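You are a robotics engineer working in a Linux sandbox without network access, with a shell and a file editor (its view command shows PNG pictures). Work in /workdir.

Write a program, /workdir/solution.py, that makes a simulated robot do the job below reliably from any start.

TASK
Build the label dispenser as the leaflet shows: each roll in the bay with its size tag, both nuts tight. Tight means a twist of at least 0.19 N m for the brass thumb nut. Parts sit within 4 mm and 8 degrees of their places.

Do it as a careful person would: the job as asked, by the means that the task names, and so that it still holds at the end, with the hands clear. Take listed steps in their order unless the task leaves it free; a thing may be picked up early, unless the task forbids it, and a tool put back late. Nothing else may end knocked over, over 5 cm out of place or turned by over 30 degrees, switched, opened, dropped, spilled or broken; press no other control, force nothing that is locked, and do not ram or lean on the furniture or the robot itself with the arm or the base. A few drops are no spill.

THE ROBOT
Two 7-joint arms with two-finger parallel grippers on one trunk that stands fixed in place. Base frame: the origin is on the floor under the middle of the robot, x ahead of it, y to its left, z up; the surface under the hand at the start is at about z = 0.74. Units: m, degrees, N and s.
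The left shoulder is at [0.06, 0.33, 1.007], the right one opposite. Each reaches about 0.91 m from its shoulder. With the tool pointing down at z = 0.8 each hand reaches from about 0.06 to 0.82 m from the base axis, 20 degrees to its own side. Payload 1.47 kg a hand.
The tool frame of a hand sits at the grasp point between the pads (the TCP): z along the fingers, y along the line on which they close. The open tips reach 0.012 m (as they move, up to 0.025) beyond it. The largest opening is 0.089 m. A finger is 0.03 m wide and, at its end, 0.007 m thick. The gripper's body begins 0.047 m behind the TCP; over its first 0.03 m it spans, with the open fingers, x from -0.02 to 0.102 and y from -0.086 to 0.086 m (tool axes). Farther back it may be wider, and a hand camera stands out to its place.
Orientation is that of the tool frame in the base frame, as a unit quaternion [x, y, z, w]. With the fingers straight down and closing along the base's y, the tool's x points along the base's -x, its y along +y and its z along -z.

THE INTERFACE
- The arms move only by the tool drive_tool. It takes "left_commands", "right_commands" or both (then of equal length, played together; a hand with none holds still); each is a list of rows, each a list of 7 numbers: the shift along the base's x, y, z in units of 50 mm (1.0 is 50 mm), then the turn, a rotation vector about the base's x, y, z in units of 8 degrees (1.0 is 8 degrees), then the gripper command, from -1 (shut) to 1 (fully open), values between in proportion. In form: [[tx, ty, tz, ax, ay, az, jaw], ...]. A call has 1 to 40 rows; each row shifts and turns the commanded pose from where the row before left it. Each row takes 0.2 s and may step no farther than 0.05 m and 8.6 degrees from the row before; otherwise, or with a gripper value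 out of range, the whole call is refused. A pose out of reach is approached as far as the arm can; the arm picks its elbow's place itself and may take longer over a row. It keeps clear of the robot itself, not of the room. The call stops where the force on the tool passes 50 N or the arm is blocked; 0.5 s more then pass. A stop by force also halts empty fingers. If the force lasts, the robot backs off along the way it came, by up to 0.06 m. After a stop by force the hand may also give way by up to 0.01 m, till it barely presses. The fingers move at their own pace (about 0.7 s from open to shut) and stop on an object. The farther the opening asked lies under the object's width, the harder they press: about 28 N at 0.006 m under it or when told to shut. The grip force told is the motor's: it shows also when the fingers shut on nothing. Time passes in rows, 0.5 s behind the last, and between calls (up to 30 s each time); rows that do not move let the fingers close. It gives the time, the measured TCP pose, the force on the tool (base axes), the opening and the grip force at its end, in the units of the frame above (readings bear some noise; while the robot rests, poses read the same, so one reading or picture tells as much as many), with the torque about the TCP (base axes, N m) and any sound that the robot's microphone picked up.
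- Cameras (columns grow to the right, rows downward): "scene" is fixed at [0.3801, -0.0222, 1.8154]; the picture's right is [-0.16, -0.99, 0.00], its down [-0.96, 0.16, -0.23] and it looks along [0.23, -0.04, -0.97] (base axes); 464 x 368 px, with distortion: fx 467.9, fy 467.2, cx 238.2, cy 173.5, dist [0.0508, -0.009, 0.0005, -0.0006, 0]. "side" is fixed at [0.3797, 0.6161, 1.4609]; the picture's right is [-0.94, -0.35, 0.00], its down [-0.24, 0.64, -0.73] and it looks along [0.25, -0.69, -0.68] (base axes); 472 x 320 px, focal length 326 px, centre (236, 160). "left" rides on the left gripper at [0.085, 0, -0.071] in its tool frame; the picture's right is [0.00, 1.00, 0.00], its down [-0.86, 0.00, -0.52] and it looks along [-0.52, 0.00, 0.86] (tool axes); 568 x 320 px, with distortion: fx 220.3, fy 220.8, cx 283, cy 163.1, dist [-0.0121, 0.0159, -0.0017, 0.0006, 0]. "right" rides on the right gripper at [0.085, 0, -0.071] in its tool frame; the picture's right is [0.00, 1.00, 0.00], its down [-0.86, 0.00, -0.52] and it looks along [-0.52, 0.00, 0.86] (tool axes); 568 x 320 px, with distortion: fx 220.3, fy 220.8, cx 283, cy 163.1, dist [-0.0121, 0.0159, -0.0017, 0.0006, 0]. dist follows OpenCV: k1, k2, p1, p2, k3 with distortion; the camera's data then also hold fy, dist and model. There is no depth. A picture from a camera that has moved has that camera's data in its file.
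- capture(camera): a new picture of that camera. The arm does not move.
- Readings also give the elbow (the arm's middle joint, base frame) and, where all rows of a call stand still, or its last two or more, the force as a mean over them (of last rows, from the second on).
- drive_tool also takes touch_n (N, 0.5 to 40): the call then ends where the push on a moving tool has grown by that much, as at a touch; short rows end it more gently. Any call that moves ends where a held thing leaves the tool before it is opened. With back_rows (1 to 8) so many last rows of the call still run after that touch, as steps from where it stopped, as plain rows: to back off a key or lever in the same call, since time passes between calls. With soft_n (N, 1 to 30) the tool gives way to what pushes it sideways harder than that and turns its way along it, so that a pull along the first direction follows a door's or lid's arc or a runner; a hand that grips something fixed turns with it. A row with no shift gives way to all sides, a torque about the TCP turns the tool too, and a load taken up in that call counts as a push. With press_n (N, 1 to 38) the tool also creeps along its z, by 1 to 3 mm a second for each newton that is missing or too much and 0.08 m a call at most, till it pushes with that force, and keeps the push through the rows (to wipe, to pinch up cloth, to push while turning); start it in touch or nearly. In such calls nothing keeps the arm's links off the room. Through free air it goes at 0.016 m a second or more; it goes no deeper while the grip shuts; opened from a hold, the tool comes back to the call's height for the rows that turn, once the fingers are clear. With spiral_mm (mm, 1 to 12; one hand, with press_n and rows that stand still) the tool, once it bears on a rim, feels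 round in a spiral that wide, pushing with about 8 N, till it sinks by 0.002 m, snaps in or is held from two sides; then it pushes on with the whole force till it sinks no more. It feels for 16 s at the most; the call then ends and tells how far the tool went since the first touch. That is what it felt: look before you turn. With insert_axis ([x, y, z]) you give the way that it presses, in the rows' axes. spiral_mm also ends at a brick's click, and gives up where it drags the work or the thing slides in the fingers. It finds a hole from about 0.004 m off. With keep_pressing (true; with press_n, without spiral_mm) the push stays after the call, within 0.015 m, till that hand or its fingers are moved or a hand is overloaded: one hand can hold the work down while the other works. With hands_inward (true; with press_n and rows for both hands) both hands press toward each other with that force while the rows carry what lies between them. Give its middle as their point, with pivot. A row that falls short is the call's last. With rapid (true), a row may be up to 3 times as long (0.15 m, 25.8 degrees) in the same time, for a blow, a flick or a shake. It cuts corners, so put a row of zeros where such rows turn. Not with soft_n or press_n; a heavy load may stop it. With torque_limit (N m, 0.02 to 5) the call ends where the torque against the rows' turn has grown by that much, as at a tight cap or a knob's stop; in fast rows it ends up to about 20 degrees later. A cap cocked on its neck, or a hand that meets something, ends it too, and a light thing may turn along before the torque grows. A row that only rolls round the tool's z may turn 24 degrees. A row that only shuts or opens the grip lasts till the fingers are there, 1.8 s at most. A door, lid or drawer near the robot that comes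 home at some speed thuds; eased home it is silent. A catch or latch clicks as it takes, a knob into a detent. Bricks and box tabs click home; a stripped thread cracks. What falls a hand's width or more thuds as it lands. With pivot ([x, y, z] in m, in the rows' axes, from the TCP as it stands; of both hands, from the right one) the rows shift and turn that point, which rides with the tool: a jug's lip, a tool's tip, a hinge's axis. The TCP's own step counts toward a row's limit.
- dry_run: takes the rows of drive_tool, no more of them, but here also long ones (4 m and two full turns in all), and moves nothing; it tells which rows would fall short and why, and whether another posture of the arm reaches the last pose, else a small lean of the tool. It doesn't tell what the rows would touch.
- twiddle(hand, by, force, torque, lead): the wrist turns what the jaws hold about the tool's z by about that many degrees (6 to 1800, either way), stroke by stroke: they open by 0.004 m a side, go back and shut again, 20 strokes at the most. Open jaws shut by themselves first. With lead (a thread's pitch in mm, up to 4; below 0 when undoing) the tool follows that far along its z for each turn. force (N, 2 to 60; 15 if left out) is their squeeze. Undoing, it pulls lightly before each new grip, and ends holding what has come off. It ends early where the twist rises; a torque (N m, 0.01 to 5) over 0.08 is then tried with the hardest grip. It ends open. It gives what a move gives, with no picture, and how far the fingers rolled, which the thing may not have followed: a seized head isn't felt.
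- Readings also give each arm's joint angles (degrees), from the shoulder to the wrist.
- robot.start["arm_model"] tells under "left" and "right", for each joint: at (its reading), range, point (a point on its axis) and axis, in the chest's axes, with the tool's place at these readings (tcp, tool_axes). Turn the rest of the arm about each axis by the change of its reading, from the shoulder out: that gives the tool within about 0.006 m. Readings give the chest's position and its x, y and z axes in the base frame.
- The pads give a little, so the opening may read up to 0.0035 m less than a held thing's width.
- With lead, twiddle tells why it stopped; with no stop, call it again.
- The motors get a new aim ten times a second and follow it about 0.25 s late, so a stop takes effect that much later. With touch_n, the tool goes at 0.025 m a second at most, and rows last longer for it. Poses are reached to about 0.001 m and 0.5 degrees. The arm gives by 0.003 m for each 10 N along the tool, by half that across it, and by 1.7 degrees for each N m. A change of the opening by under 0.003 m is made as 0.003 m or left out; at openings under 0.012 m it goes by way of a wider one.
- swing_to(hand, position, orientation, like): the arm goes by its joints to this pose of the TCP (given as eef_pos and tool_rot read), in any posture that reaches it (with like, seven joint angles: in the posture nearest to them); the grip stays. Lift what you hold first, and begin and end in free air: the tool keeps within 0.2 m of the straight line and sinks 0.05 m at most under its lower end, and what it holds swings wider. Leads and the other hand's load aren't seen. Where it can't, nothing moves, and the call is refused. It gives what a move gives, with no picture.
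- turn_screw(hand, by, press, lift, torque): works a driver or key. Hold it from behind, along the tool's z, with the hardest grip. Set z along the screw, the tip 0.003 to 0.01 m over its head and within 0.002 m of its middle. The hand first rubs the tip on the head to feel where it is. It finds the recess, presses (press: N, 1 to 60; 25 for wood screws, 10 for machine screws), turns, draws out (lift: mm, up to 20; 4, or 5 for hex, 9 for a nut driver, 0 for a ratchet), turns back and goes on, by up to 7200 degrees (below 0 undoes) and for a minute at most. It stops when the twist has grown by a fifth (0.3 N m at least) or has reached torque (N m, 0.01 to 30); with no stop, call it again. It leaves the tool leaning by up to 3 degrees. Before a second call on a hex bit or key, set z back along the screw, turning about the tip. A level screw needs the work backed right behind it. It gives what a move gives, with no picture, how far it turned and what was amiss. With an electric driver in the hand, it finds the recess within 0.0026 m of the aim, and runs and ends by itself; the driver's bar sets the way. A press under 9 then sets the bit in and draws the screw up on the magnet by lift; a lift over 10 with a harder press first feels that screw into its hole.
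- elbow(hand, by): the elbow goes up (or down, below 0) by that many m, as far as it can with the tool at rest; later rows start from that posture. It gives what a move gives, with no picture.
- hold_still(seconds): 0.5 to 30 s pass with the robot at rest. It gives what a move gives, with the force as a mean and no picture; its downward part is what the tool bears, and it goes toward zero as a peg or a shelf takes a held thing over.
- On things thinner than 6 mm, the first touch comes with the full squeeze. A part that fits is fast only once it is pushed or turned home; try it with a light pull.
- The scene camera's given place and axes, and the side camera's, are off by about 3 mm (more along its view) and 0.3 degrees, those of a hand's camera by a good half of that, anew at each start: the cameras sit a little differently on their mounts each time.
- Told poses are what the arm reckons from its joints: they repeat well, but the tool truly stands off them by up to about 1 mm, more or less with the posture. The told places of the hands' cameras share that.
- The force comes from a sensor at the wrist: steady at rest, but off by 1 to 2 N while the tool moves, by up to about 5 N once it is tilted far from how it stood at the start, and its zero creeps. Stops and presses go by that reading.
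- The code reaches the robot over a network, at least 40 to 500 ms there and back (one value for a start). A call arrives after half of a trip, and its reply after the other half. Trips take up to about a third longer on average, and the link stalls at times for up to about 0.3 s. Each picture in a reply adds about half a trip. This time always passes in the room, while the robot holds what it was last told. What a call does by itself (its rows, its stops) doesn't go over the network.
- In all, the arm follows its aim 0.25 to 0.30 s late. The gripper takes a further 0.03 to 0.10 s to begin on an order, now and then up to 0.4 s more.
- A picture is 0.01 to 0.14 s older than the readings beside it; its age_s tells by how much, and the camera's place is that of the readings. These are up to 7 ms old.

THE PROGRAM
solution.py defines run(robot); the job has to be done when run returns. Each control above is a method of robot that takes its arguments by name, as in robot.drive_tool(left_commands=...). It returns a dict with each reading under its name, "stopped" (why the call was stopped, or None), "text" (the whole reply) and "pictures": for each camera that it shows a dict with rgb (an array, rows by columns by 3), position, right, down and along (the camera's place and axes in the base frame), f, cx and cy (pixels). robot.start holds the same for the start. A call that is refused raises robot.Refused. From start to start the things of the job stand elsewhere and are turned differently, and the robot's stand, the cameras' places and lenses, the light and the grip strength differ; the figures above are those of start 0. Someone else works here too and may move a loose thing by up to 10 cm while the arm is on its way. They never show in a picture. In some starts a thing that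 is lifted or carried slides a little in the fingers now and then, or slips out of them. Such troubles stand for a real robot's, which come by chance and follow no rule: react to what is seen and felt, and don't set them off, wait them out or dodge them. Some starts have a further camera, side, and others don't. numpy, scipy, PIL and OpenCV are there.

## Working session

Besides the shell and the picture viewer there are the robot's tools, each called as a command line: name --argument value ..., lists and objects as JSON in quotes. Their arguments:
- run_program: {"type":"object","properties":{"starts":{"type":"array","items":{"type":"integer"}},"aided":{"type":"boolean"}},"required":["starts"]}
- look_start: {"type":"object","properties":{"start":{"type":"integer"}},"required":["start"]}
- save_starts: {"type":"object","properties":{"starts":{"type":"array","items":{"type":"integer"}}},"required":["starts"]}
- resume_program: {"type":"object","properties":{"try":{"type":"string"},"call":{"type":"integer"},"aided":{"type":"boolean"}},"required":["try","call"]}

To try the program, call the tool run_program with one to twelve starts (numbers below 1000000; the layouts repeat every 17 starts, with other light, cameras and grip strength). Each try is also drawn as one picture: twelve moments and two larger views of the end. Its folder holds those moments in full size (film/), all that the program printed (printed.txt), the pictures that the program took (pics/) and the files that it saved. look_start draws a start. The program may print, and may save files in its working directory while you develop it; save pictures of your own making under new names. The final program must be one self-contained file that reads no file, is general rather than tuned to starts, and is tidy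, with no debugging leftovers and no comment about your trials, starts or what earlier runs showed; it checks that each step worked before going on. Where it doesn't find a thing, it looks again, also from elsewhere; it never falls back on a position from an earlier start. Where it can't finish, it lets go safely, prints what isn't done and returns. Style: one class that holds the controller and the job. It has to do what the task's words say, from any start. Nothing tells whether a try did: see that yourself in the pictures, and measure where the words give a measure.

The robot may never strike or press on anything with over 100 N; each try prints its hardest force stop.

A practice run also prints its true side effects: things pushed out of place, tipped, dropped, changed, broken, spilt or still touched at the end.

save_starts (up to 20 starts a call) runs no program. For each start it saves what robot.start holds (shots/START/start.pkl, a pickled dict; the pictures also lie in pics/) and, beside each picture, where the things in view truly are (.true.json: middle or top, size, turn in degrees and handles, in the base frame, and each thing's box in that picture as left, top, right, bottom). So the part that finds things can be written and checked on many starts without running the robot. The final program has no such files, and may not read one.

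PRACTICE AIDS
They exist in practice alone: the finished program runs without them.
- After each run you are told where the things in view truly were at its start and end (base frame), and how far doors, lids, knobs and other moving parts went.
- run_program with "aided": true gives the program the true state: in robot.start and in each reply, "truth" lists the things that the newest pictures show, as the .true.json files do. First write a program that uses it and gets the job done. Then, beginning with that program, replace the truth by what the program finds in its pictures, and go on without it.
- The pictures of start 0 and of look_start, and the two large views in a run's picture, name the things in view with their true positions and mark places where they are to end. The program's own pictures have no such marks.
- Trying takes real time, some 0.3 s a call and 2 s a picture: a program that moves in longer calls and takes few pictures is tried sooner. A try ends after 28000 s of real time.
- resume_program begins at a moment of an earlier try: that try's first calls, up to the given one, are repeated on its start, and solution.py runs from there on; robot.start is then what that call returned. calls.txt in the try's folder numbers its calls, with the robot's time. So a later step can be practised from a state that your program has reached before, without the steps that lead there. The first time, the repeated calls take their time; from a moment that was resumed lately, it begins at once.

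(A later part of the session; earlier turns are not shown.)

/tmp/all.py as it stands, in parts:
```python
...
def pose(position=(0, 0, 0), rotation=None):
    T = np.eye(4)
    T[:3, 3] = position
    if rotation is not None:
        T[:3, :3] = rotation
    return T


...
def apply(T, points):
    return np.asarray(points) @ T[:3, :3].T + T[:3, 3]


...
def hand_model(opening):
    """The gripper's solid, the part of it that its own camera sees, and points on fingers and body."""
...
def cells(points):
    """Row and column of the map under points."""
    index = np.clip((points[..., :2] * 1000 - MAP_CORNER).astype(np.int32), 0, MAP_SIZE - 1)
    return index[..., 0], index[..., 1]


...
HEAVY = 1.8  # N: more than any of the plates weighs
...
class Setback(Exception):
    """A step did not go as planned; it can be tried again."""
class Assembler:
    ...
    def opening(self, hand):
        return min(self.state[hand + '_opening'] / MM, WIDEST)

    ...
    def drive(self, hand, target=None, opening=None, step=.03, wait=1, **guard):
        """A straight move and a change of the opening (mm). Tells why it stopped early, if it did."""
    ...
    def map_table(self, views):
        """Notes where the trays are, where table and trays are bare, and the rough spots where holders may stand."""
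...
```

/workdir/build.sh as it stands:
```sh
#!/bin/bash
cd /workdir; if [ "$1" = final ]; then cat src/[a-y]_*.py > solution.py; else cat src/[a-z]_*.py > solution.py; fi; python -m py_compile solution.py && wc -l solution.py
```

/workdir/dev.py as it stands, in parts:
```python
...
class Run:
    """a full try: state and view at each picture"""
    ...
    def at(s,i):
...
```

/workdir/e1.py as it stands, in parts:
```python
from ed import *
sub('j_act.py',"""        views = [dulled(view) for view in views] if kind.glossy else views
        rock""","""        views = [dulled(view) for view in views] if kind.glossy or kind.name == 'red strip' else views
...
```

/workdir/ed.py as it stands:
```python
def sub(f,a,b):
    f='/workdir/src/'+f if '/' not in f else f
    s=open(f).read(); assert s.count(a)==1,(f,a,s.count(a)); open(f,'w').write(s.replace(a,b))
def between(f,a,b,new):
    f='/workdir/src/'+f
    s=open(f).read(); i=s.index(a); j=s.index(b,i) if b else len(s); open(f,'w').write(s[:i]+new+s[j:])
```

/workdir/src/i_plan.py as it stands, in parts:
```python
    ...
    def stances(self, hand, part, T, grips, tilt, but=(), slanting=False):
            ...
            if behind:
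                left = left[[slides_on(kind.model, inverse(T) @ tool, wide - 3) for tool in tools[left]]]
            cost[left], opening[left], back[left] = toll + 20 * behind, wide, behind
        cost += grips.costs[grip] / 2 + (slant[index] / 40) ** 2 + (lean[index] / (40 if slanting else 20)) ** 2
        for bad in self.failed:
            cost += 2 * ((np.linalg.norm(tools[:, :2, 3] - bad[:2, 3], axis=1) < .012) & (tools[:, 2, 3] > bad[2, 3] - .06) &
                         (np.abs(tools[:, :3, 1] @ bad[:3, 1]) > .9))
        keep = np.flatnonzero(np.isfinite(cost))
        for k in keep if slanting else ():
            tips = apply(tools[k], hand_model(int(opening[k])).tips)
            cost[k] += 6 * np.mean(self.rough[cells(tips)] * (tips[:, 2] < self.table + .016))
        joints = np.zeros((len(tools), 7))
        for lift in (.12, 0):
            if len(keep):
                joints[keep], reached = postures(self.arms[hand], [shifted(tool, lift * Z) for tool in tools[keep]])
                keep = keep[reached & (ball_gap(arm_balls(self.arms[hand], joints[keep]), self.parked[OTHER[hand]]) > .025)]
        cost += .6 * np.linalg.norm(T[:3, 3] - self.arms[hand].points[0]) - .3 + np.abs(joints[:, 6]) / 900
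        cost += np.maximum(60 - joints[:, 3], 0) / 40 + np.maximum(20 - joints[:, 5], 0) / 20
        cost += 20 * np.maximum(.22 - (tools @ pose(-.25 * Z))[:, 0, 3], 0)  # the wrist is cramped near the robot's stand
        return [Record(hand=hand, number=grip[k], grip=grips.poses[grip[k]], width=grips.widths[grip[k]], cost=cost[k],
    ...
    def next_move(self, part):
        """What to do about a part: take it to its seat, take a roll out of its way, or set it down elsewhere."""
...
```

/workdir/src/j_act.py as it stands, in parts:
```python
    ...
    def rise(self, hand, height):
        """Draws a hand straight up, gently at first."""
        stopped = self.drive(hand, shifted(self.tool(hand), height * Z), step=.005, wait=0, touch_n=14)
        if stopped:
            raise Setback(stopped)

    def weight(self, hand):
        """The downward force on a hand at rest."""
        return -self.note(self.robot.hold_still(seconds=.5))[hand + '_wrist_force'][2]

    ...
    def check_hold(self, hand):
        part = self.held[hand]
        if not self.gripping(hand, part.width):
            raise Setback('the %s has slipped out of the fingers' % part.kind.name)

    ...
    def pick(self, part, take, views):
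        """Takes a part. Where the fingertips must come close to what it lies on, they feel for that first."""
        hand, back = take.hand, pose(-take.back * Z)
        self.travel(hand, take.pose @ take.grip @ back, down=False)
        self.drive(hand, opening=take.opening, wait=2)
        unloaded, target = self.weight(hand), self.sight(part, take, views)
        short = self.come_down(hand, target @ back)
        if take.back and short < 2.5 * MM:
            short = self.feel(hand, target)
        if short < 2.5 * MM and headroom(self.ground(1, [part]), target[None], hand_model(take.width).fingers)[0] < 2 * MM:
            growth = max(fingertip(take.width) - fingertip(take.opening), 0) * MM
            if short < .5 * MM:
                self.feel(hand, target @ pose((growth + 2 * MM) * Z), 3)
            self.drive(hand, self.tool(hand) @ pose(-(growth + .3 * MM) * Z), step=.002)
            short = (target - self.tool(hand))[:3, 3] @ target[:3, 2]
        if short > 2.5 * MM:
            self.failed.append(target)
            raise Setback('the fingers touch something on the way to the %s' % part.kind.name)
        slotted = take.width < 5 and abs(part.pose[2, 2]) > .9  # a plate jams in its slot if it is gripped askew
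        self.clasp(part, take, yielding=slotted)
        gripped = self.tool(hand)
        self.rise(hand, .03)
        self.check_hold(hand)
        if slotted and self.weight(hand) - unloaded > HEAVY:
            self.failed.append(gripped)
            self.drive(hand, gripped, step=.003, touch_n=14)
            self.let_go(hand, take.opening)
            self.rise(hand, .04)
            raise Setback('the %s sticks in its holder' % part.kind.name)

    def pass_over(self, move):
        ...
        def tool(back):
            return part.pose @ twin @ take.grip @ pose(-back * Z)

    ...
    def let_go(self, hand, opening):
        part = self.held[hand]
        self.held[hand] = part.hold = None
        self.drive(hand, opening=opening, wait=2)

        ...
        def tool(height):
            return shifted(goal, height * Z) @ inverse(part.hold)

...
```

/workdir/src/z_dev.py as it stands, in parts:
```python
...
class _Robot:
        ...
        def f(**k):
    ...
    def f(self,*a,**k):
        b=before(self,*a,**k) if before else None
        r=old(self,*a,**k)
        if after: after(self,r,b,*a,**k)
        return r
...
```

View /workdir/v/a.png

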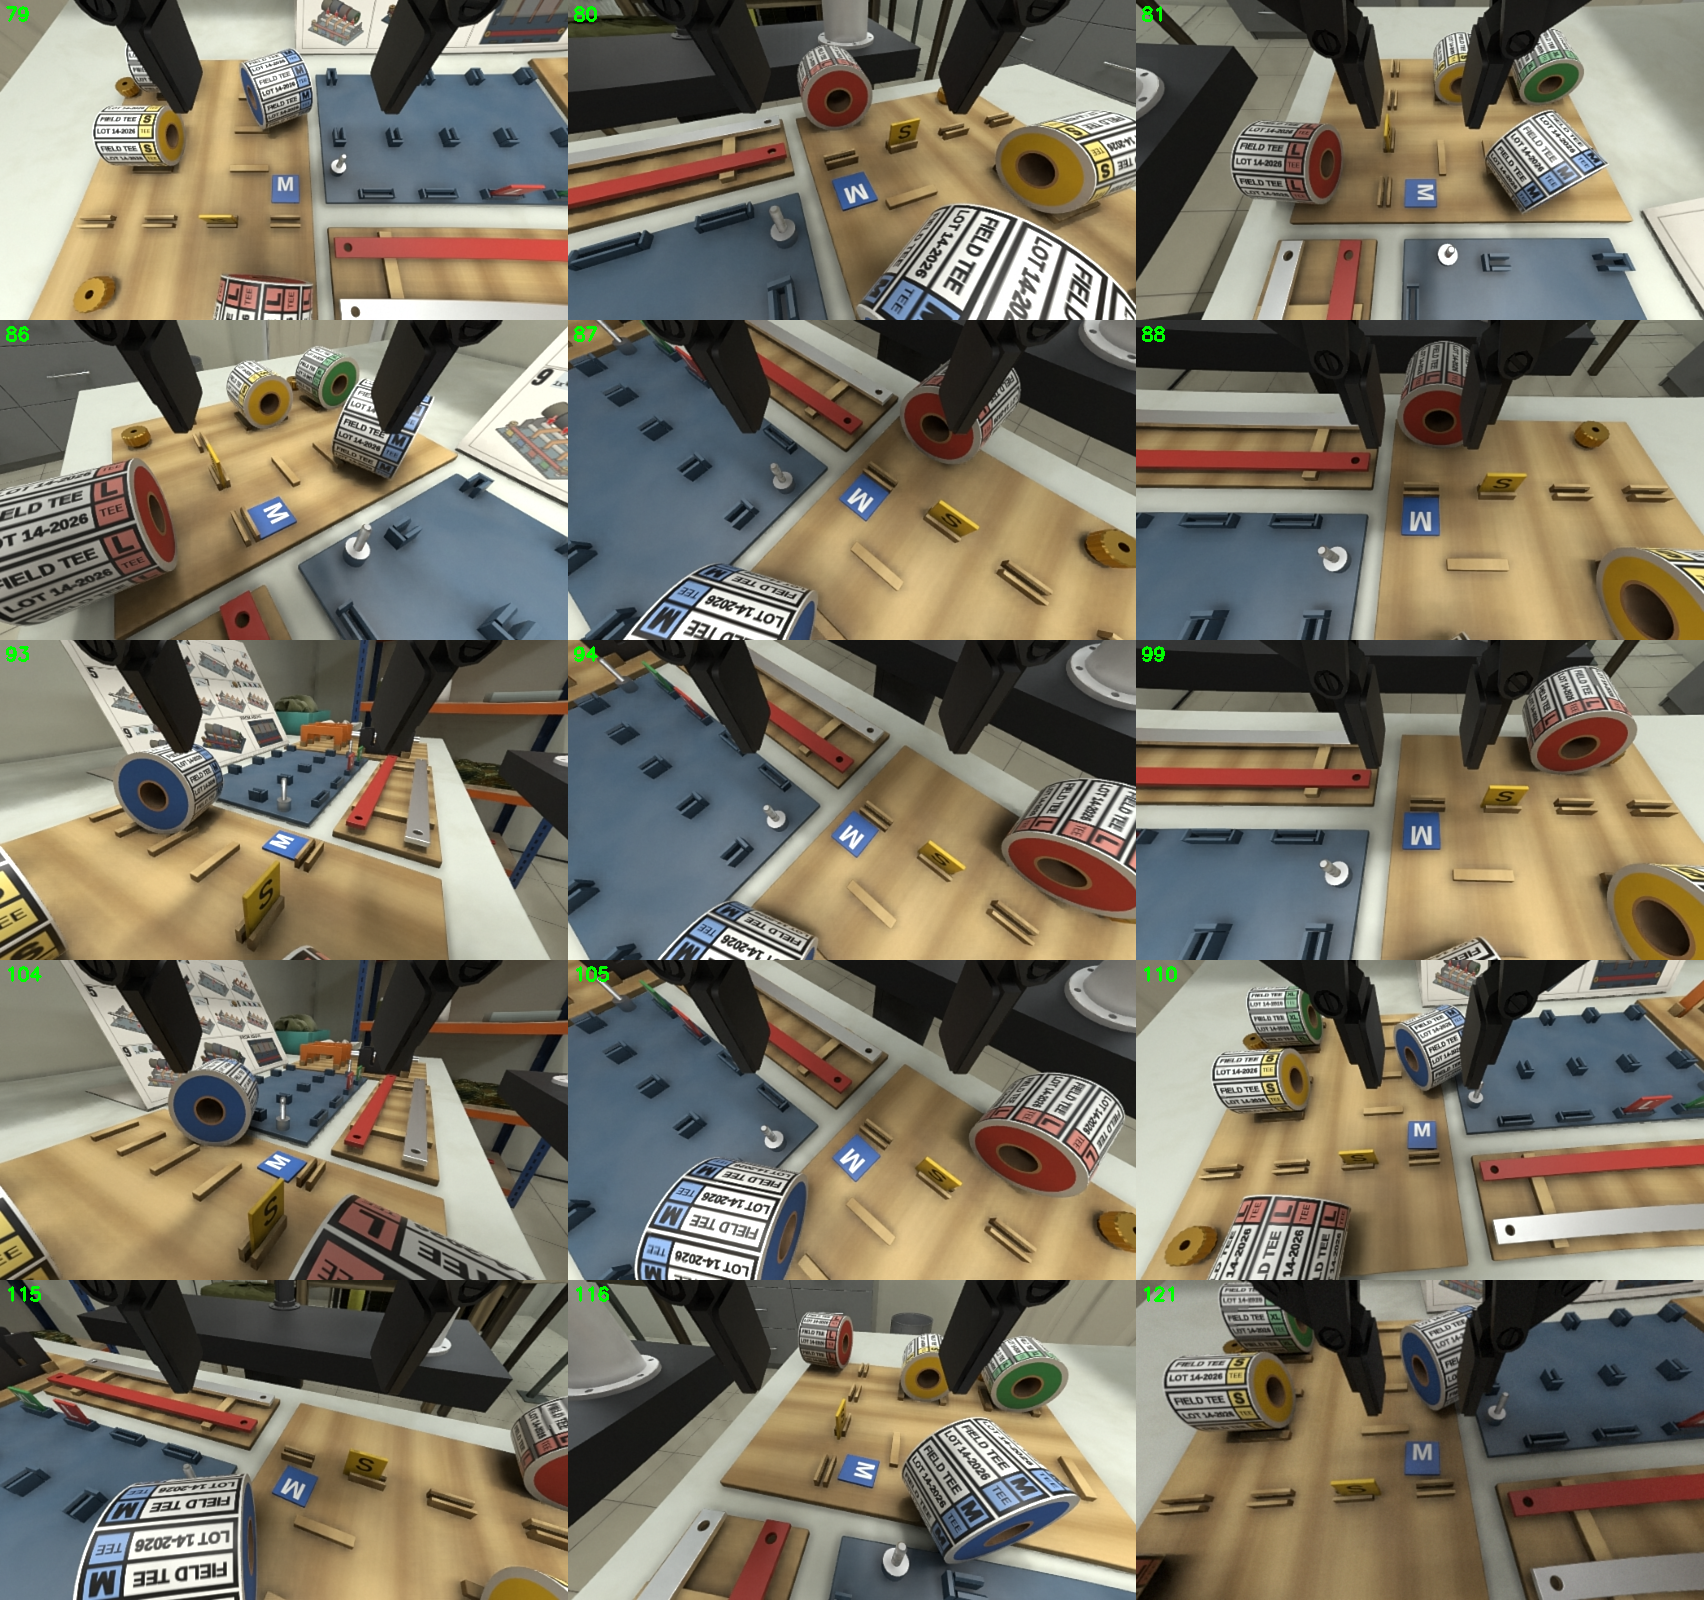

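```bash
cd /workdir && export OMP_NUM_THREADS=1 OPENBLAS_NUM_THREADS=1; python - <<'E'
from ed import *
sub('i_plan.py','''        for k in keep if slanting else ():
            tips = apply(tools[k], hand_model(int(opening[k])).tips)
            cost[k] += 6 * np.mean(self.rough[cells(tips)] * (tips[:, 2] < self.table + .016))
''','''        for k in keep if slanting else ():  # a holder may stand under the fingers, or between them beside the part
            under, between = (apply(tools[k], hand_model(int(width)).tips) for width in (opening[k], 0))
            for tips, toll in ((under, 6), (between, 8 * (own[cells(between)] == 0))):
                cost[k] += np.mean(toll * self.rough[cells(tips)] * (tips[:, 2] < self.table + .016))
''')
sub('j_act.py','''        gripped = self.tool(hand)
        self.rise(hand, .03)
        self.check_hold(hand)
        if slotted and self.weight(hand) - unloaded > HEAVY:
            self.failed.append(gripped)
            self.drive(hand, gripped, step=.003, touch_n=14)
            self.let_go(hand, take.opening)
            self.rise(hand, .04)
            raise Setback('the %s sticks in its holder' % part.kind.name)
''','''        gripped, flat_tag = self.tool(hand), part.kind.lettered and abs(part.pose[2, 1]) > .9
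        self.rise(hand, .008 if flat_tag else .03)
        self.check_hold(hand)
        if (slotted or flat_tag) and self.weight(hand) - unloaded > HEAVY:
            self.failed.append(gripped)
            self.drive(hand, gripped, step=.003, touch_n=14)
            self.let_go(hand, take.opening)
            self.rise(hand, .04)
            raise Setback('a holder comes up with the %s' % part.kind.name)
        if flat_tag:
            self.rise(hand, .022)
''')
E
cat > t92.py <<'E'
from dev import *
R=Run('036_start14')
for i in (88,99,110):
    a=R.at(i); n=[s for s in R.snaps if s['call']<=R.shots[i]['snap']['call']][-1]
    a.wood,a.bare=n['wood'].copy(),n['bare'].copy(); a.map_table([]); p=a.parts[13]
    print(p.pose[:3,3]*1000, 'rough along x', ''.join(str(int(a.rough[cells(np.array([[x/1000,p.pose[1,3],0]]))][0])) for x in range(420,500,2)))
    m=a.next_move(p); t=m.take
    print(m.part.kind.name,t.hand,'%.1f'%m.cost,t.width,(t.pose@t.grip)[:3,3]*1000,m.aside,m.meeting is not None)
E
python t92.py
```

```text
[456.49 198.73 750.37] rough along x 1111111111110000000000000000000000000000
M tag left 4.0 30 [456.49 198.73 773.64] True False
[455.78 198.7  750.01] rough along x 1111111111110000000000000000000000000000
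M tag left 4.0 30 [455.78 198.7  773.29] True False
[456.07 203.06 749.79] rough along x 0011111111110000000000000000000000000000
M tag left 4.0 30 [456.07 203.06 773.06] True False
```

```bash
cd /workdir && ./build.sh final && awk 'length>130' solution.py | wc -l; python -m pyflakes solution.py 2>/dev/null | head; grep -n "open(\|pickle\|LOG" solution.py | head; cp solution.py sol_final3.py; rm -rf src_bak037; cp -r src src_bak037
```

```text
2282 solution.py
0
```

run_program --starts '[220,221,222,223,224,225,226,227,228,229,230,231]'

```text
start 220: the program ran to its end; ended at 1568 s after 812 calls; force stops 0; side effects: none; picture: runs/037_start220/film.png
truly, at the start (base frame, m): dispenser base middle [0.6, 0.0, 0.762], turned -90.0 degrees; notched cheek middle [0.485, -0.2, 0.775], turned -90.0 degrees; notched cheek middle [0.485, -0.245, 0.775], turned -90.0 degrees; roll divider middle [0.635, -0.2, 0.775], turned -90.0 degrees; roll divider middle [0.635, -0.245, 0.775], turned -90.0 degrees; roll divider middle [0.635, -0.29, 0.775], turned -90.0 degrees; bed roller middle [0.56, -0.345, 0.764], turned 0.0 degrees; bed roller middle [0.56, -0.395, 0.764], turned 0.0 degrees; small size roll middle [0.57, 0.35, 0.78], turned -90.0 degrees; small size tag middle [0.485, 0.263, 0.764], turned -90.0 degrees; medium size roll middle [0.675, 0.24, 0.786], turned -90.0 degrees; medium size tag middle [0.485, 0.391, 0.764], turned -90.0 degrees; large size roll middle [0.57, 0.24, 0.784], turned -90.0 degrees; large size tag middle [0.485, 0.199, 0.764], turned -90.0 degrees; extra large size roll middle [0.675, 0.35, 0.782], turned -90.0 degrees; extra large size tag middle [0.485, 0.327, 0.764], turned -90.0 degrees
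truly, at the end (base frame, m): dispenser base middle [0.6, 0.0, 0.762], turned -90.0 degrees; notched cheek middle [0.633, 0.134, 0.775], turned -90.0 degrees; notched cheek middle [0.633, -0.134, 0.775], turned -90.0 degrees; roll divider middle [0.633, 0.067, 0.775], turned -90.0 degrees; roll divider middle [0.633, -0.067, 0.775], turned -90.0 degrees; roll divider middle [0.633, 0.0, 0.775], turned -90.0 degrees; bed roller middle [0.658, 0.0, 0.77], turned 90.0 degrees; bed roller middle [0.609, -0.001, 0.77], turned 90.0 degrees; small size roll middle [0.633, 0.101, 0.801], turned -90.0 degrees; small size tag middle [0.514, 0.1, 0.764], turned -90.0 degrees; medium size roll middle [0.633, 0.033, 0.808], turned -90.0 degrees; medium size tag middle [0.514, 0.034, 0.764], turned -90.0 degrees; large size roll middle [0.633, -0.034, 0.806], turned -90.0 degrees; large size tag middle [0.514, -0.034, 0.764], turned -90.0 degrees; extra large size roll middle [0.633, -0.102, 0.804], turned -90.0 degrees; extra large size tag middle [0.514, -0.1, 0.764], turned -90.0 degrees
The dispenser is built.

start 221: the program ran to its end; ended at 1916 s after 911 calls; force stops 0; side effects: none; picture: runs/037_start221/film.png
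truly, at the start (base frame, m): dispenser base middle [0.65, -0.1, 0.762], turned -90.0 degrees; notched cheek middle [0.535, -0.3, 0.775], turned -90.0 degrees; notched cheek middle [0.535, -0.345, 0.775], turned -90.0 degrees; roll divider middle [0.685, -0.3, 0.775], turned -90.0 degrees; roll divider middle [0.685, -0.345, 0.775], turned -90.0 degrees; roll divider middle [0.685, -0.39, 0.775], turned -90.0 degrees; bed roller middle [0.61, -0.445, 0.764], turned 0.0 degrees; bed roller middle [0.61, -0.495, 0.764], turned 0.0 degrees; small size roll middle [0.62, 0.25, 0.78], turned -90.0 degrees; small size tag middle [0.535, 0.163, 0.764], turned -90.0 degrees; medium size roll middle [0.725, 0.14, 0.786], turned -90.0 degrees; medium size tag middle [0.535, 0.291, 0.764], turned -90.0 degrees; large size roll middle [0.62, 0.14, 0.784], turned -90.0 degrees; large size tag middle [0.535, 0.099, 0.764], turned -90.0 degrees; extra large size roll middle [0.725, 0.25, 0.782], turned -90.0 degrees; extra large size tag middle [0.535, 0.227, 0.764], turned -90.0 degrees
truly, at the end (base frame, m): dispenser base middle [0.65, -0.1, 0.762], turned -90.0 degrees; notched cheek middle [0.683, 0.035, 0.775], turned -90.0 degrees; notched cheek middle [0.682, -0.233, 0.775], turned -90.0 degrees; roll divider middle [0.683, -0.032, 0.775], turned -90.0 degrees; roll divider middle [0.683, -0.1, 0.775], turned -90.0 degrees; roll divider middle [0.682, -0.167, 0.775], turned -90.0 degrees; bed roller middle [0.707, -0.1, 0.77], turned 90.0 degrees; bed roller middle [0.658, -0.1, 0.77], turned 90.0 degrees; small size roll middle [0.683, 0.002, 0.801], turned -90.0 degrees; small size tag middle [0.564, 0.001, 0.764], turned -90.0 degrees; medium size roll middle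 [0.682, -0.067, 0.808], turned -90.0 degrees; medium size tag middle [0.564, -0.067, 0.764], turned -90.0 degrees; large size roll middle [0.683, -0.134, 0.806], turned -90.0 degrees; large size tag middle [0.564, -0.133, 0.764], turned -90.0 degrees; extra large size roll middle [0.683, -0.2, 0.803], turned -90.0 degrees; extra large size tag middle [0.564, -0.2, 0.764], turned -90.0 degrees
Setback: stopped in row 3 (right hand): the held thing left the tool; the commanded pose is now the measured one.
Setback: the fingers miss the silver strip.
Setback: stopped in row 7 (left hand): the held thing left the tool; the commanded pose is now the measured one.
The dispenser is built.

start 222: the program ran to its end; ended at 1872 s after 897 calls; force stops 0; side effects: none; picture: runs/037_start222/film.png
truly, at the start (base frame, m): dispenser base middle [0.6, -0.15, 0.762], turned -90.0 degrees; notched cheek middle [0.485, -0.35, 0.775], turned -90.0 degrees; notched cheek middle [0.485, -0.395, 0.775], turned -90.0 degrees; roll divider middle [0.635, -0.35, 0.775], turned -90.0 degrees; roll divider middle [0.635, -0.395, 0.775], turned -90.0 degrees; roll divider middle [0.635, -0.44, 0.775], turned -90.0 degrees; bed roller middle [0.56, -0.495, 0.764], turned 0.0 degrees; bed roller middle [0.56, -0.545, 0.764], turned 0.0 degrees; small size roll middle [0.57, 0.2, 0.78], turned -90.0 degrees; small size tag middle [0.485, 0.113, 0.764], turned -90.0 degrees; medium size roll middle [0.675, 0.09, 0.786], turned -90.0 degrees; medium size tag middle [0.485, 0.241, 0.764], turned -90.0 degrees; large size roll middle [0.57, 0.09, 0.784], turned -90.0 degrees; large size tag middle [0.485, 0.049, 0.764], turned -90.0 degrees; extra large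 size roll middle [0.675, 0.2, 0.782], turned -90.0 degrees; extra large size tag middle [0.485, 0.177, 0.764], turned -90.0 degrees
truly, at the end (base frame, m): dispenser base middle [0.6, -0.15, 0.762], turned -90.0 degrees; notched cheek middle [0.633, -0.284, 0.775], turned -90.0 degrees; notched cheek middle [0.633, -0.016, 0.775], turned -90.0 degrees; roll divider middle [0.634, -0.083, 0.775], turned -90.0 degrees; roll divider middle [0.634, -0.217, 0.775], turned -90.0 degrees; roll divider middle [0.632, -0.15, 0.775], turned -90.0 degrees; bed roller middle [0.658, -0.15, 0.77], turned 90.0 degrees; bed roller middle [0.608, -0.151, 0.77], turned 90.0 degrees; small size roll middle [0.633, -0.049, 0.801], turned -90.0 degrees; small size tag middle [0.514, -0.05, 0.764], turned -90.0 degrees; medium size roll middle [0.633, -0.117, 0.808], turned -90.0 degrees; medium size tag middle [0.514, -0.116, 0.764], turned -90.0 degrees; large size roll middle [0.633, -0.185, 0.806], turned -90.0 degrees; large size tag middle [0.514, -0.184, 0.764], turned -90.0 degrees; extra large size roll middle [0.633, -0.25, 0.803], turned -90.0 degrees; extra large size tag middle [0.514, -0.251, 0.764], turned -90.0 degrees
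The dispenser is built.

start 223: the program ran to its end; ended at 1988 s after 905 calls; force stops 0; side effects: none; picture: runs/037_start223/film.png
truly, at the start (base frame, m): dispenser base middle [0.65, -0.05, 0.762], turned -90.0 degrees; notched cheek middle [0.535, -0.25, 0.775], turned -90.0 degrees; notched cheek middle [0.535, -0.295, 0.775], turned -90.0 degrees; roll divider middle [0.685, -0.25, 0.775], turned -90.0 degrees; roll divider middle [0.685, -0.295, 0.775], turned -90.0 degrees; roll divider middle [0.685, -0.34, 0.775], turned -90.0 degrees; bed roller middle [0.61, -0.395, 0.764], turned 0.0 degrees; bed roller middle [0.61, -0.445, 0.764], turned 0.0 degrees; small size roll middle [0.62, 0.3, 0.78], turned -90.0 degrees; small size tag middle [0.535, 0.213, 0.764], turned -90.0 degrees; medium size roll middle [0.725, 0.19, 0.786], turned -90.0 degrees; medium size tag middle [0.535, 0.341, 0.764], turned -90.0 degrees; large size roll middle [0.62, 0.19, 0.784], turned -90.0 degrees; large size tag middle [0.535, 0.149, 0.764], turned -90.0 degrees; extra large size roll middle [0.725, 0.3, 0.782], turned -90.0 degrees; extra large size tag middle [0.535, 0.277, 0.764], turned -90.0 degrees
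truly, at the end (base frame, m): dispenser base middle [0.65, -0.05, 0.762], turned -90.0 degrees; notched cheek middle [0.683, 0.084, 0.775], turned -90.0 degrees; notched cheek middle [0.683, -0.184, 0.775], turned -90.0 degrees; roll divider middle [0.683, 0.017, 0.775], turned -90.0 degrees; roll divider middle [0.682, -0.117, 0.775], turned -90.0 degrees; roll divider middle [0.683, -0.049, 0.775], turned -90.0 degrees; bed roller middle [0.707, -0.05, 0.77], turned 90.0 degrees; bed roller middle [0.658, -0.051, 0.77], turned 90.0 degrees; small size roll middle [0.683, 0.051, 0.801], turned -90.0 degrees; small size tag middle [0.564, 0.051, 0.764], turned -90.0 degrees; medium size roll middle [0.683, -0.017, 0.808], turned -90.0 degrees; medium size tag middle [0.564, -0.016, 0.764], turned -90.0 degrees; large size roll middle [0.683, -0.084, 0.806], turned -90.0 degrees; large size tag middle [0.563, -0.084, 0.764], turned -90.0 degrees; extra large size roll middle [0.683, -0.151, 0.803], turned -90.0 degrees; extra large size tag middle [0.563, -0.15, 0.764], turned -90.0 degrees
Setback: stopped (right hand): the held thing left the tool; the commanded pose is now the measured one.
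Setback: stopped in row 7 (right hand): the held thing left the tool; the commanded pose is now the measured one.
Setback: stopped in row 7 (left hand): the held thing left the tool; the commanded pose is now the measured one.
Setback: stopped (left hand): the held thing left the tool; the commanded pose is now the measured one.
The dispenser is built.

start 224: the program ran to its end; ended at 1704 s after 819 calls; force stops 0; side effects: none; picture: runs/037_start224/film.png
truly, at the start (base frame, m): dispenser base middle [0.5, -0.05, 0.762], turned -90.0 degrees; notched cheek middle [0.385, -0.25, 0.775], turned -90.0 degrees; notched cheek middle [0.385, -0.295, 0.775], turned -90.0 degrees; roll divider middle [0.535, -0.25, 0.775], turned -90.0 degrees; roll divider middle [0.535, -0.295, 0.775], turned -90.0 degrees; roll divider middle [0.535, -0.34, 0.775], turned -90.0 degrees; bed roller middle [0.46, -0.395, 0.764], turned 0.0 degrees; bed roller middle [0.46, -0.445, 0.764], turned 0.0 degrees; small size roll middle [0.47, 0.3, 0.78], turned -90.0 degrees; small size tag middle [0.385, 0.213, 0.764], turned -90.0 degrees; medium size roll middle [0.575, 0.19, 0.786], turned -90.0 degrees; medium size tag middle [0.385, 0.341, 0.764], turned -90.0 degrees; large size roll middle [0.47, 0.19, 0.784], turned -90.0 degrees; large size tag middle [0.385, 0.149, 0.764], turned -90.0 degrees; extra large size roll middle [0.575, 0.3, 0.782], turned -90.0 degrees; extra large size tag middle [0.385, 0.277, 0.764], turned -90.0 degrees
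truly, at the end (base frame, m): dispenser base middle [0.5, -0.05, 0.762], turned -90.0 degrees; notched cheek middle [0.533, 0.084, 0.775], turned -90.0 degrees; notched cheek middle [0.533, -0.184, 0.775], turned -90.0 degrees; roll divider middle [0.533, 0.017, 0.775], turned -90.0 degrees; roll divider middle [0.533, -0.117, 0.775], turned -90.0 degrees; roll divider middle [0.533, -0.05, 0.775], turned -90.0 degrees; bed roller middle [0.508, -0.05, 0.77], turned 90.0 degrees; bed roller middle [0.558, -0.05, 0.77], turned 90.0 degrees; small size roll middle [0.533, 0.05, 0.801], turned -90.0 degrees; small size tag middle [0.413, 0.051, 0.764], turned -90.0 degrees; medium size roll middle [0.533, -0.017, 0.808], turned -90.0 degrees; medium size tag middle [0.413, -0.016, 0.764], turned -90.0 degrees; large size roll middle [0.533, -0.083, 0.806], turned -90.0 degrees; large size tag middle [0.414, -0.084, 0.764], turned -90.0 degrees; extra large size roll middle [0.533, -0.151, 0.803], turned -90.0 degrees; extra large size tag middle [0.414, -0.15, 0.764], turned -90.0 degrees
The dispenser is built.

start 225: the program ran to its end; ended at 1648 s after 813 calls; force stops 0; side effects: none; picture: runs/037_start225/film.png
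truly, at the start (base frame, m): dispenser base middle [0.6, 0.0, 0.762], turned -90.0 degrees; notched cheek middle [0.463, -0.203, 0.775], turned -90.0 degrees; notched cheek middle [0.463, -0.248, 0.775], turned -90.0 degrees; roll divider middle [0.613, -0.202, 0.775], turned -90.0 degrees; roll divider middle [0.613, -0.247, 0.775], turned -90.0 degrees; roll divider middle [0.613, -0.292, 0.775], turned -90.0 degrees; bed roller middle [0.539, -0.348, 0.764], turned 0.0 degrees; bed roller middle [0.539, -0.398, 0.764], turned 0.0 degrees; small size roll middle [0.57, 0.35, 0.78], turned -90.0 degrees; small size tag middle [0.485, 0.263, 0.764], turned -90.0 degrees; medium size roll middle [0.675, 0.24, 0.786], turned -90.0 degrees; medium size tag middle [0.485, 0.391, 0.764], turned -90.0 degrees; large size roll middle [0.57, 0.24, 0.784], turned -90.0 degrees; large size tag middle [0.485, 0.199, 0.764], turned -90.0 degrees; extra large size roll middle [0.676, 0.331, 0.782], turned 87.0 degrees; extra large size tag middle [0.485, 0.327, 0.764], turned -90.0 degrees
truly, at the end (base frame, m): dispenser base middle [0.6, 0.0, 0.762], turned -90.0 degrees; notched cheek middle [0.633, -0.134, 0.775], turned -90.0 degrees; notched cheek middle [0.633, 0.134, 0.775], turned -90.0 degrees; roll divider middle [0.633, 0.067, 0.775], turned -90.0 degrees; roll divider middle [0.633, -0.067, 0.775], turned -90.0 degrees; roll divider middle [0.633, 0.0, 0.775], turned -90.0 degrees; bed roller middle [0.658, 0.001, 0.77], turned 90.0 degrees; bed roller middle [0.608, -0.001, 0.77], turned 90.0 degrees; small size roll middle [0.633, 0.1, 0.801], turned -90.0 degrees; small size tag middle [0.514, 0.1, 0.764], turned -90.0 degrees; medium size roll middle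 [0.633, 0.033, 0.808], turned -90.0 degrees; medium size tag middle [0.514, 0.034, 0.764], turned -90.0 degrees; large size roll middle [0.633, -0.034, 0.806], turned -90.0 degrees; large size tag middle [0.514, -0.034, 0.764], turned -90.0 degrees; extra large size roll middle [0.633, -0.102, 0.803], turned -90.0 degrees; extra large size tag middle [0.514, -0.1, 0.764], turned -90.0 degrees
The dispenser is built.

start 226: the program ran to its end; ended at 1866 s after 837 calls; force stops 0; side effects: none; picture: runs/037_start226/film.png
truly, at the start (base frame, m): dispenser base middle [0.5, 0.0, 0.762], turned -90.0 degrees; notched cheek middle [0.385, -0.2, 0.775], turned -90.0 degrees; notched cheek middle [0.385, -0.245, 0.775], turned -90.0 degrees; roll divider middle [0.535, -0.2, 0.775], turned -90.0 degrees; roll divider middle [0.535, -0.245, 0.775], turned -90.0 degrees; roll divider middle [0.535, -0.29, 0.775], turned -90.0 degrees; bed roller middle [0.46, -0.345, 0.764], turned 0.0 degrees; bed roller middle [0.46, -0.395, 0.764], turned 0.0 degrees; small size roll middle [0.47, 0.35, 0.78], turned -90.0 degrees; small size tag middle [0.385, 0.263, 0.764], turned -90.0 degrees; medium size roll middle [0.575, 0.24, 0.786], turned -90.0 degrees; medium size tag middle [0.385, 0.391, 0.764], turned -90.0 degrees; large size roll middle [0.47, 0.24, 0.784], turned -90.0 degrees; large size tag middle [0.385, 0.199, 0.764], turned -90.0 degrees; extra large size roll middle [0.575, 0.35, 0.782], turned -90.0 degrees; extra large size tag middle [0.385, 0.327, 0.764], turned -90.0 degrees
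truly, at the end (base frame, m): dispenser base middle [0.5, 0.0, 0.762], turned -90.0 degrees; notched cheek middle [0.533, -0.134, 0.775], turned -90.0 degrees; notched cheek middle [0.533, 0.135, 0.775], turned -90.0 degrees; roll divider middle [0.534, 0.068, 0.775], turned -90.0 degrees; roll divider middle [0.533, -0.067, 0.775], turned -90.0 degrees; roll divider middle [0.533, 0.0, 0.775], turned -90.0 degrees; bed roller middle [0.558, 0.0, 0.77], turned 90.0 degrees; bed roller middle [0.508, 0.0, 0.77], turned 90.0 degrees; small size roll middle [0.533, 0.101, 0.801], turned -90.0 degrees; small size tag middle [0.414, 0.1, 0.764], turned -90.0 degrees; medium size roll middle [0.533, 0.034, 0.808], turned -90.0 degrees; medium size tag middle [0.414, 0.033, 0.764], turned -90.0 degrees; large size roll middle [0.533, -0.035, 0.806], turned -90.0 degrees; large size tag middle [0.414, -0.034, 0.764], turned -90.0 degrees; extra large size roll middle [0.533, -0.102, 0.803], turned -90.0 degrees; extra large size tag middle [0.414, -0.101, 0.764], turned -90.0 degrees
The dispenser is built.

start 227: the program ran to its end; ended at 1944 s after 866 calls; force stops 0; side effects: none; picture: runs/037_start227/film.png
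truly, at the start (base frame, m): dispenser base middle [0.55, 0.0, 0.762], turned -90.0 degrees; notched cheek middle [0.435, -0.2, 0.775], turned -90.0 degrees; notched cheek middle [0.435, -0.245, 0.775], turned -90.0 degrees; roll divider middle [0.585, -0.2, 0.775], turned -90.0 degrees; roll divider middle [0.585, -0.245, 0.775], turned -90.0 degrees; roll divider middle [0.585, -0.29, 0.775], turned -90.0 degrees; bed roller middle [0.51, -0.345, 0.764], turned 0.0 degrees; bed roller middle [0.51, -0.395, 0.764], turned 0.0 degrees; small size roll middle [0.52, 0.35, 0.78], turned -90.0 degrees; small size tag middle [0.435, 0.263, 0.764], turned -90.0 degrees; medium size roll middle [0.625, 0.24, 0.786], turned -90.0 degrees; medium size tag middle [0.435, 0.391, 0.764], turned -90.0 degrees; large size roll middle [0.52, 0.24, 0.784], turned -90.0 degrees; large size tag middle [0.435, 0.199, 0.764], turned -90.0 degrees; extra large size roll middle [0.625, 0.35, 0.782], turned -90.0 degrees; extra large size tag middle [0.435, 0.327, 0.764], turned -90.0 degrees
truly, at the end (base frame, m): dispenser base middle [0.55, 0.0, 0.762], turned -90.0 degrees; notched cheek middle [0.583, 0.134, 0.775], turned -90.0 degrees; notched cheek middle [0.583, -0.134, 0.775], turned -90.0 degrees; roll divider middle [0.583, 0.067, 0.775], turned -90.0 degrees; roll divider middle [0.584, -0.067, 0.775], turned -90.0 degrees; roll divider middle [0.583, 0.0, 0.775], turned -90.0 degrees; bed roller middle [0.608, 0.0, 0.77], turned 90.0 degrees; bed roller middle [0.558, -0.001, 0.77], turned 90.0 degrees; small size roll middle [0.583, 0.099, 0.801], turned -90.0 degrees; small size tag middle [0.464, 0.101, 0.764], turned -90.0 degrees; medium size roll middle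 [0.583, 0.033, 0.808], turned -90.0 degrees; medium size tag middle [0.464, 0.033, 0.764], turned -90.0 degrees; large size roll middle [0.583, -0.034, 0.806], turned -90.0 degrees; large size tag middle [0.464, -0.034, 0.764], turned -90.0 degrees; extra large size roll middle [0.583, -0.101, 0.803], turned -90.0 degrees; extra large size tag middle [0.464, -0.101, 0.764], turned -90.0 degrees
The dispenser is built.

start 228: the program ran to its end; ended at 1797 s after 804 calls; force stops 0; side effects: none; picture: runs/037_start228/film.png
truly, at the start (base frame, m): dispenser base middle [0.6, 0.0, 0.762], turned -90.0 degrees; notched cheek middle [0.485, -0.2, 0.775], turned -90.0 degrees; notched cheek middle [0.485, -0.245, 0.775], turned -90.0 degrees; roll divider middle [0.635, -0.2, 0.775], turned -90.0 degrees; roll divider middle [0.635, -0.245, 0.775], turned -90.0 degrees; roll divider middle [0.635, -0.29, 0.775], turned -90.0 degrees; bed roller middle [0.56, -0.345, 0.764], turned 0.0 degrees; bed roller middle [0.56, -0.395, 0.764], turned 0.0 degrees; small size roll middle [0.57, 0.35, 0.78], turned -90.0 degrees; small size tag middle [0.485, 0.263, 0.764], turned -90.0 degrees; medium size roll middle [0.675, 0.24, 0.786], turned -90.0 degrees; medium size tag middle [0.485, 0.391, 0.764], turned -90.0 degrees; large size roll middle [0.57, 0.24, 0.784], turned -90.0 degrees; large size tag middle [0.485, 0.199, 0.764], turned -90.0 degrees; extra large size roll middle [0.675, 0.35, 0.782], turned -90.0 degrees; extra large size tag middle [0.485, 0.327, 0.764], turned -90.0 degrees
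truly, at the end (base frame, m): dispenser base middle [0.6, 0.0, 0.762], turned -90.0 degrees; notched cheek middle [0.633, 0.134, 0.775], turned -90.0 degrees; notched cheek middle [0.634, -0.134, 0.775], turned -90.0 degrees; roll divider middle [0.634, 0.067, 0.775], turned -90.0 degrees; roll divider middle [0.633, -0.067, 0.775], turned -90.0 degrees; roll divider middle [0.632, 0.0, 0.775], turned -90.0 degrees; bed roller middle [0.658, 0.0, 0.77], turned 90.0 degrees; bed roller middle [0.609, 0.0, 0.77], turned 90.0 degrees; small size roll middle [0.633, 0.101, 0.801], turned -90.0 degrees; small size tag middle [0.514, 0.1, 0.764], turned -90.0 degrees; medium size roll middle [0.633, 0.034, 0.808], turned -90.0 degrees; medium size tag middle [0.514, 0.033, 0.764], turned -90.0 degrees; large size roll middle [0.633, -0.034, 0.806], turned -90.0 degrees; large size tag middle [0.514, -0.034, 0.764], turned -90.0 degrees; extra large size roll middle [0.633, -0.101, 0.803], turned -90.0 degrees; extra large size tag middle [0.514, -0.101, 0.764], turned -90.0 degrees
The dispenser is built.

start 229: the program ran to its end; ended at 1990 s after 897 calls; force stops 0; side effects: none; picture: runs/037_start229/film.png
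truly, at the start (base frame, m): dispenser base middle [0.55, -0.1, 0.762], turned -90.0 degrees; notched cheek middle [0.435, -0.3, 0.775], turned -90.0 degrees; notched cheek middle [0.435, -0.345, 0.775], turned -90.0 degrees; roll divider middle [0.585, -0.3, 0.775], turned -90.0 degrees; roll divider middle [0.585, -0.345, 0.775], turned -90.0 degrees; roll divider middle [0.585, -0.39, 0.775], turned -90.0 degrees; bed roller middle [0.51, -0.445, 0.764], turned 0.0 degrees; bed roller middle [0.51, -0.495, 0.764], turned 0.0 degrees; small size roll middle [0.52, 0.25, 0.78], turned -90.0 degrees; small size tag middle [0.435, 0.163, 0.764], turned -90.0 degrees; medium size roll middle [0.625, 0.14, 0.786], turned -90.0 degrees; medium size tag middle [0.435, 0.291, 0.764], turned -90.0 degrees; large size roll middle [0.52, 0.14, 0.784], turned -90.0 degrees; large size tag middle [0.435, 0.099, 0.764], turned -90.0 degrees; extra large size roll middle [0.625, 0.25, 0.782], turned -90.0 degrees; extra large size tag middle [0.435, 0.227, 0.764], turned -90.0 degrees
truly, at the end (base frame, m): dispenser base middle [0.55, -0.1, 0.762], turned -90.0 degrees; notched cheek middle [0.584, -0.234, 0.775], turned -90.0 degrees; notched cheek middle [0.583, 0.034, 0.775], turned -90.0 degrees; roll divider middle [0.583, -0.033, 0.775], turned -90.0 degrees; roll divider middle [0.583, -0.1, 0.775], turned -90.0 degrees; roll divider middle [0.583, -0.167, 0.775], turned -90.0 degrees; bed roller middle [0.608, -0.099, 0.77], turned 90.0 degrees; bed roller middle [0.559, -0.1, 0.77], turned 90.0 degrees; small size roll middle [0.583, 0.0, 0.801], turned -90.0 degrees; small size tag middle [0.464, 0.0, 0.764], turned -90.0 degrees; medium size roll middle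 [0.583, -0.067, 0.808], turned -90.0 degrees; medium size tag middle [0.464, -0.067, 0.764], turned -90.0 degrees; large size roll middle [0.583, -0.133, 0.806], turned -90.0 degrees; large size tag middle [0.464, -0.133, 0.764], turned -90.0 degrees; extra large size roll middle [0.584, -0.201, 0.803], turned -90.0 degrees; extra large size tag middle [0.464, -0.201, 0.764], turned -90.0 degrees
Setback: the nut is not tight yet.
Setback: stopped in row 7 (left hand): the held thing left the tool; the commanded pose is now the measured one.
The dispenser is built.

start 230: the program ran to its end; ended at 1704 s after 822 calls; force stops 0; side effects: none; picture: runs/037_start230/film.png
truly, at the start (base frame, m): dispenser base middle [0.65, -0.1, 0.762], turned -90.0 degrees; notched cheek middle [0.535, -0.3, 0.775], turned -90.0 degrees; notched cheek middle [0.535, -0.345, 0.775], turned -90.0 degrees; roll divider middle [0.685, -0.3, 0.775], turned -90.0 degrees; roll divider middle [0.685, -0.345, 0.775], turned -90.0 degrees; roll divider middle [0.685, -0.39, 0.775], turned -90.0 degrees; bed roller middle [0.61, -0.445, 0.764], turned 0.0 degrees; bed roller middle [0.61, -0.495, 0.764], turned 0.0 degrees; small size roll middle [0.62, 0.25, 0.78], turned -90.0 degrees; small size tag middle [0.535, 0.163, 0.764], turned -90.0 degrees; medium size roll middle [0.725, 0.14, 0.786], turned -90.0 degrees; medium size tag middle [0.535, 0.291, 0.764], turned -90.0 degrees; large size roll middle [0.62, 0.14, 0.784], turned -90.0 degrees; large size tag middle [0.535, 0.099, 0.764], turned -90.0 degrees; extra large size roll middle [0.725, 0.25, 0.782], turned -90.0 degrees; extra large size tag middle [0.535, 0.227, 0.764], turned -90.0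 degrees
truly, at the end (base frame, m): dispenser base middle [0.65, -0.1, 0.762], turned -90.0 degrees; notched cheek middle [0.683, -0.234, 0.775], turned -90.0 degrees; notched cheek middle [0.683, 0.035, 0.775], turned -90.0 degrees; roll divider middle [0.683, -0.033, 0.775], turned -90.0 degrees; roll divider middle [0.684, -0.1, 0.775], turned -90.0 degrees; roll divider middle [0.684, -0.167, 0.775], turned -90.0 degrees; bed roller middle [0.708, -0.099, 0.77], turned 90.0 degrees; bed roller middle [0.659, -0.099, 0.77], turned 90.0 degrees; small size roll middle [0.683, 0.001, 0.801], turned -90.0 degrees; small size tag middle [0.564, 0.0, 0.764], turned -90.0 degrees; medium size roll middle [0.683, -0.067, 0.808], turned -90.0 degrees; medium size tag middle [0.564, -0.066, 0.764], turned -90.0 degrees; large size roll middle [0.683, -0.133, 0.806], turned -90.0 degrees; large size tag middle [0.564, -0.133, 0.764], turned -90.0 degrees; extra large size roll middle [0.683, -0.2, 0.803], turned -90.0 degrees; extra large size tag middle [0.564, -0.2, 0.764], turned -90.0 degrees
The dispenser is built.

start 231: the program ran to its end; ended at 2186 s after 1154 calls; force stops 0; side effects: none; picture: runs/037_start231/film.png
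truly, at the start (base frame, m): dispenser base middle [0.5, 0.0, 0.762], turned -90.0 degrees; notched cheek middle [0.385, -0.2, 0.775], turned -90.0 degrees; notched cheek middle [0.385, -0.245, 0.775], turned -90.0 degrees; roll divider middle [0.535, -0.2, 0.775], turned -90.0 degrees; roll divider middle [0.535, -0.245, 0.775], turned -90.0 degrees; roll divider middle [0.535, -0.29, 0.775], turned -90.0 degrees; bed roller middle [0.46, -0.345, 0.764], turned 0.0 degrees; bed roller middle [0.46, -0.395, 0.764], turned 0.0 degrees; small size roll middle [0.47, 0.35, 0.78], turned -90.0 degrees; small size tag middle [0.385, 0.263, 0.764], turned -90.0 degrees; medium size roll middle [0.575, 0.24, 0.786], turned -90.0 degrees; medium size tag middle [0.385, 0.391, 0.764], turned -90.0 degrees; large size roll middle [0.47, 0.24, 0.784], turned -90.0 degrees; large size tag middle [0.385, 0.199, 0.764], turned -90.0 degrees; extra large size roll middle [0.575, 0.35, 0.782], turned -90.0 degrees; extra large size tag middle [0.385, 0.327, 0.764], turned -90.0 degrees
truly, at the end (base frame, m): dispenser base middle [0.499, 0.0, 0.762], turned -90.0 degrees; notched cheek middle [0.533, 0.134, 0.775], turned 90.0 degrees; notched cheek middle [0.532, -0.134, 0.775], turned -90.0 degrees; roll divider middle [0.533, 0.067, 0.775], turned -90.0 degrees; roll divider middle [0.533, -0.067, 0.775], turned -90.0 degrees; roll divider middle [0.533, 0.0, 0.775], turned -90.0 degrees; bed roller middle [0.557, 0.0, 0.77], turned 90.0 degrees; bed roller middle [0.508, 0.0, 0.77], turned 90.0 degrees; small size roll middle [0.533, 0.1, 0.801], turned -90.0 degrees; small size tag middle [0.413, 0.1, 0.764], turned -90.0 degrees; medium size roll middle [0.533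, 0.033, 0.808], turned -90.0 degrees; medium size tag middle [0.414, 0.033, 0.764], turned -90.0 degrees; large size roll middle [0.533, -0.034, 0.806], turned -90.0 degrees; large size tag middle [0.413, -0.033, 0.764], turned -90.0 degrees; extra large size roll middle [0.532, -0.101, 0.803], turned -90.0 degrees; extra large size tag middle [0.413, -0.101, 0.764], turned -90.0 degrees
Setback: stopped (left hand): the held thing left the tool; the commanded pose is now the measured one.
Setback: the cheek does not stay in its seat.
Setback: stopped in row 7 (right hand): the held thing left the tool; the commanded pose is now the measured one.
Setback: there is no free way for the left hand.
The dispenser is built.
```

```bash
cd /workdir && export OMP_NUM_THREADS=1; cat > t93.py <<'E'
import cv2,glob,numpy as np,sys
ims=[]
for r in sorted(glob.glob('runs/%s_*'%sys.argv[1])):
    fs=sorted((int(f.split('/')[-1].split('_')[0]),f) for f in glob.glob(r+'/pics/*.png'))
    im=np.ascontiguousarray(cv2.imread(fs[-1][1])[::-1,::-1]); cv2.putText(im,r[-3:],(5,20),0,.6,(0,255,0),2); ims.append(im)
cv2.imwrite('v/a.png',np.vstack([np.hstack(ims[i:i+3]) for i in range(0,len(ims),3)]))
E
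python t93.py 037
```

```text
(no output)
```

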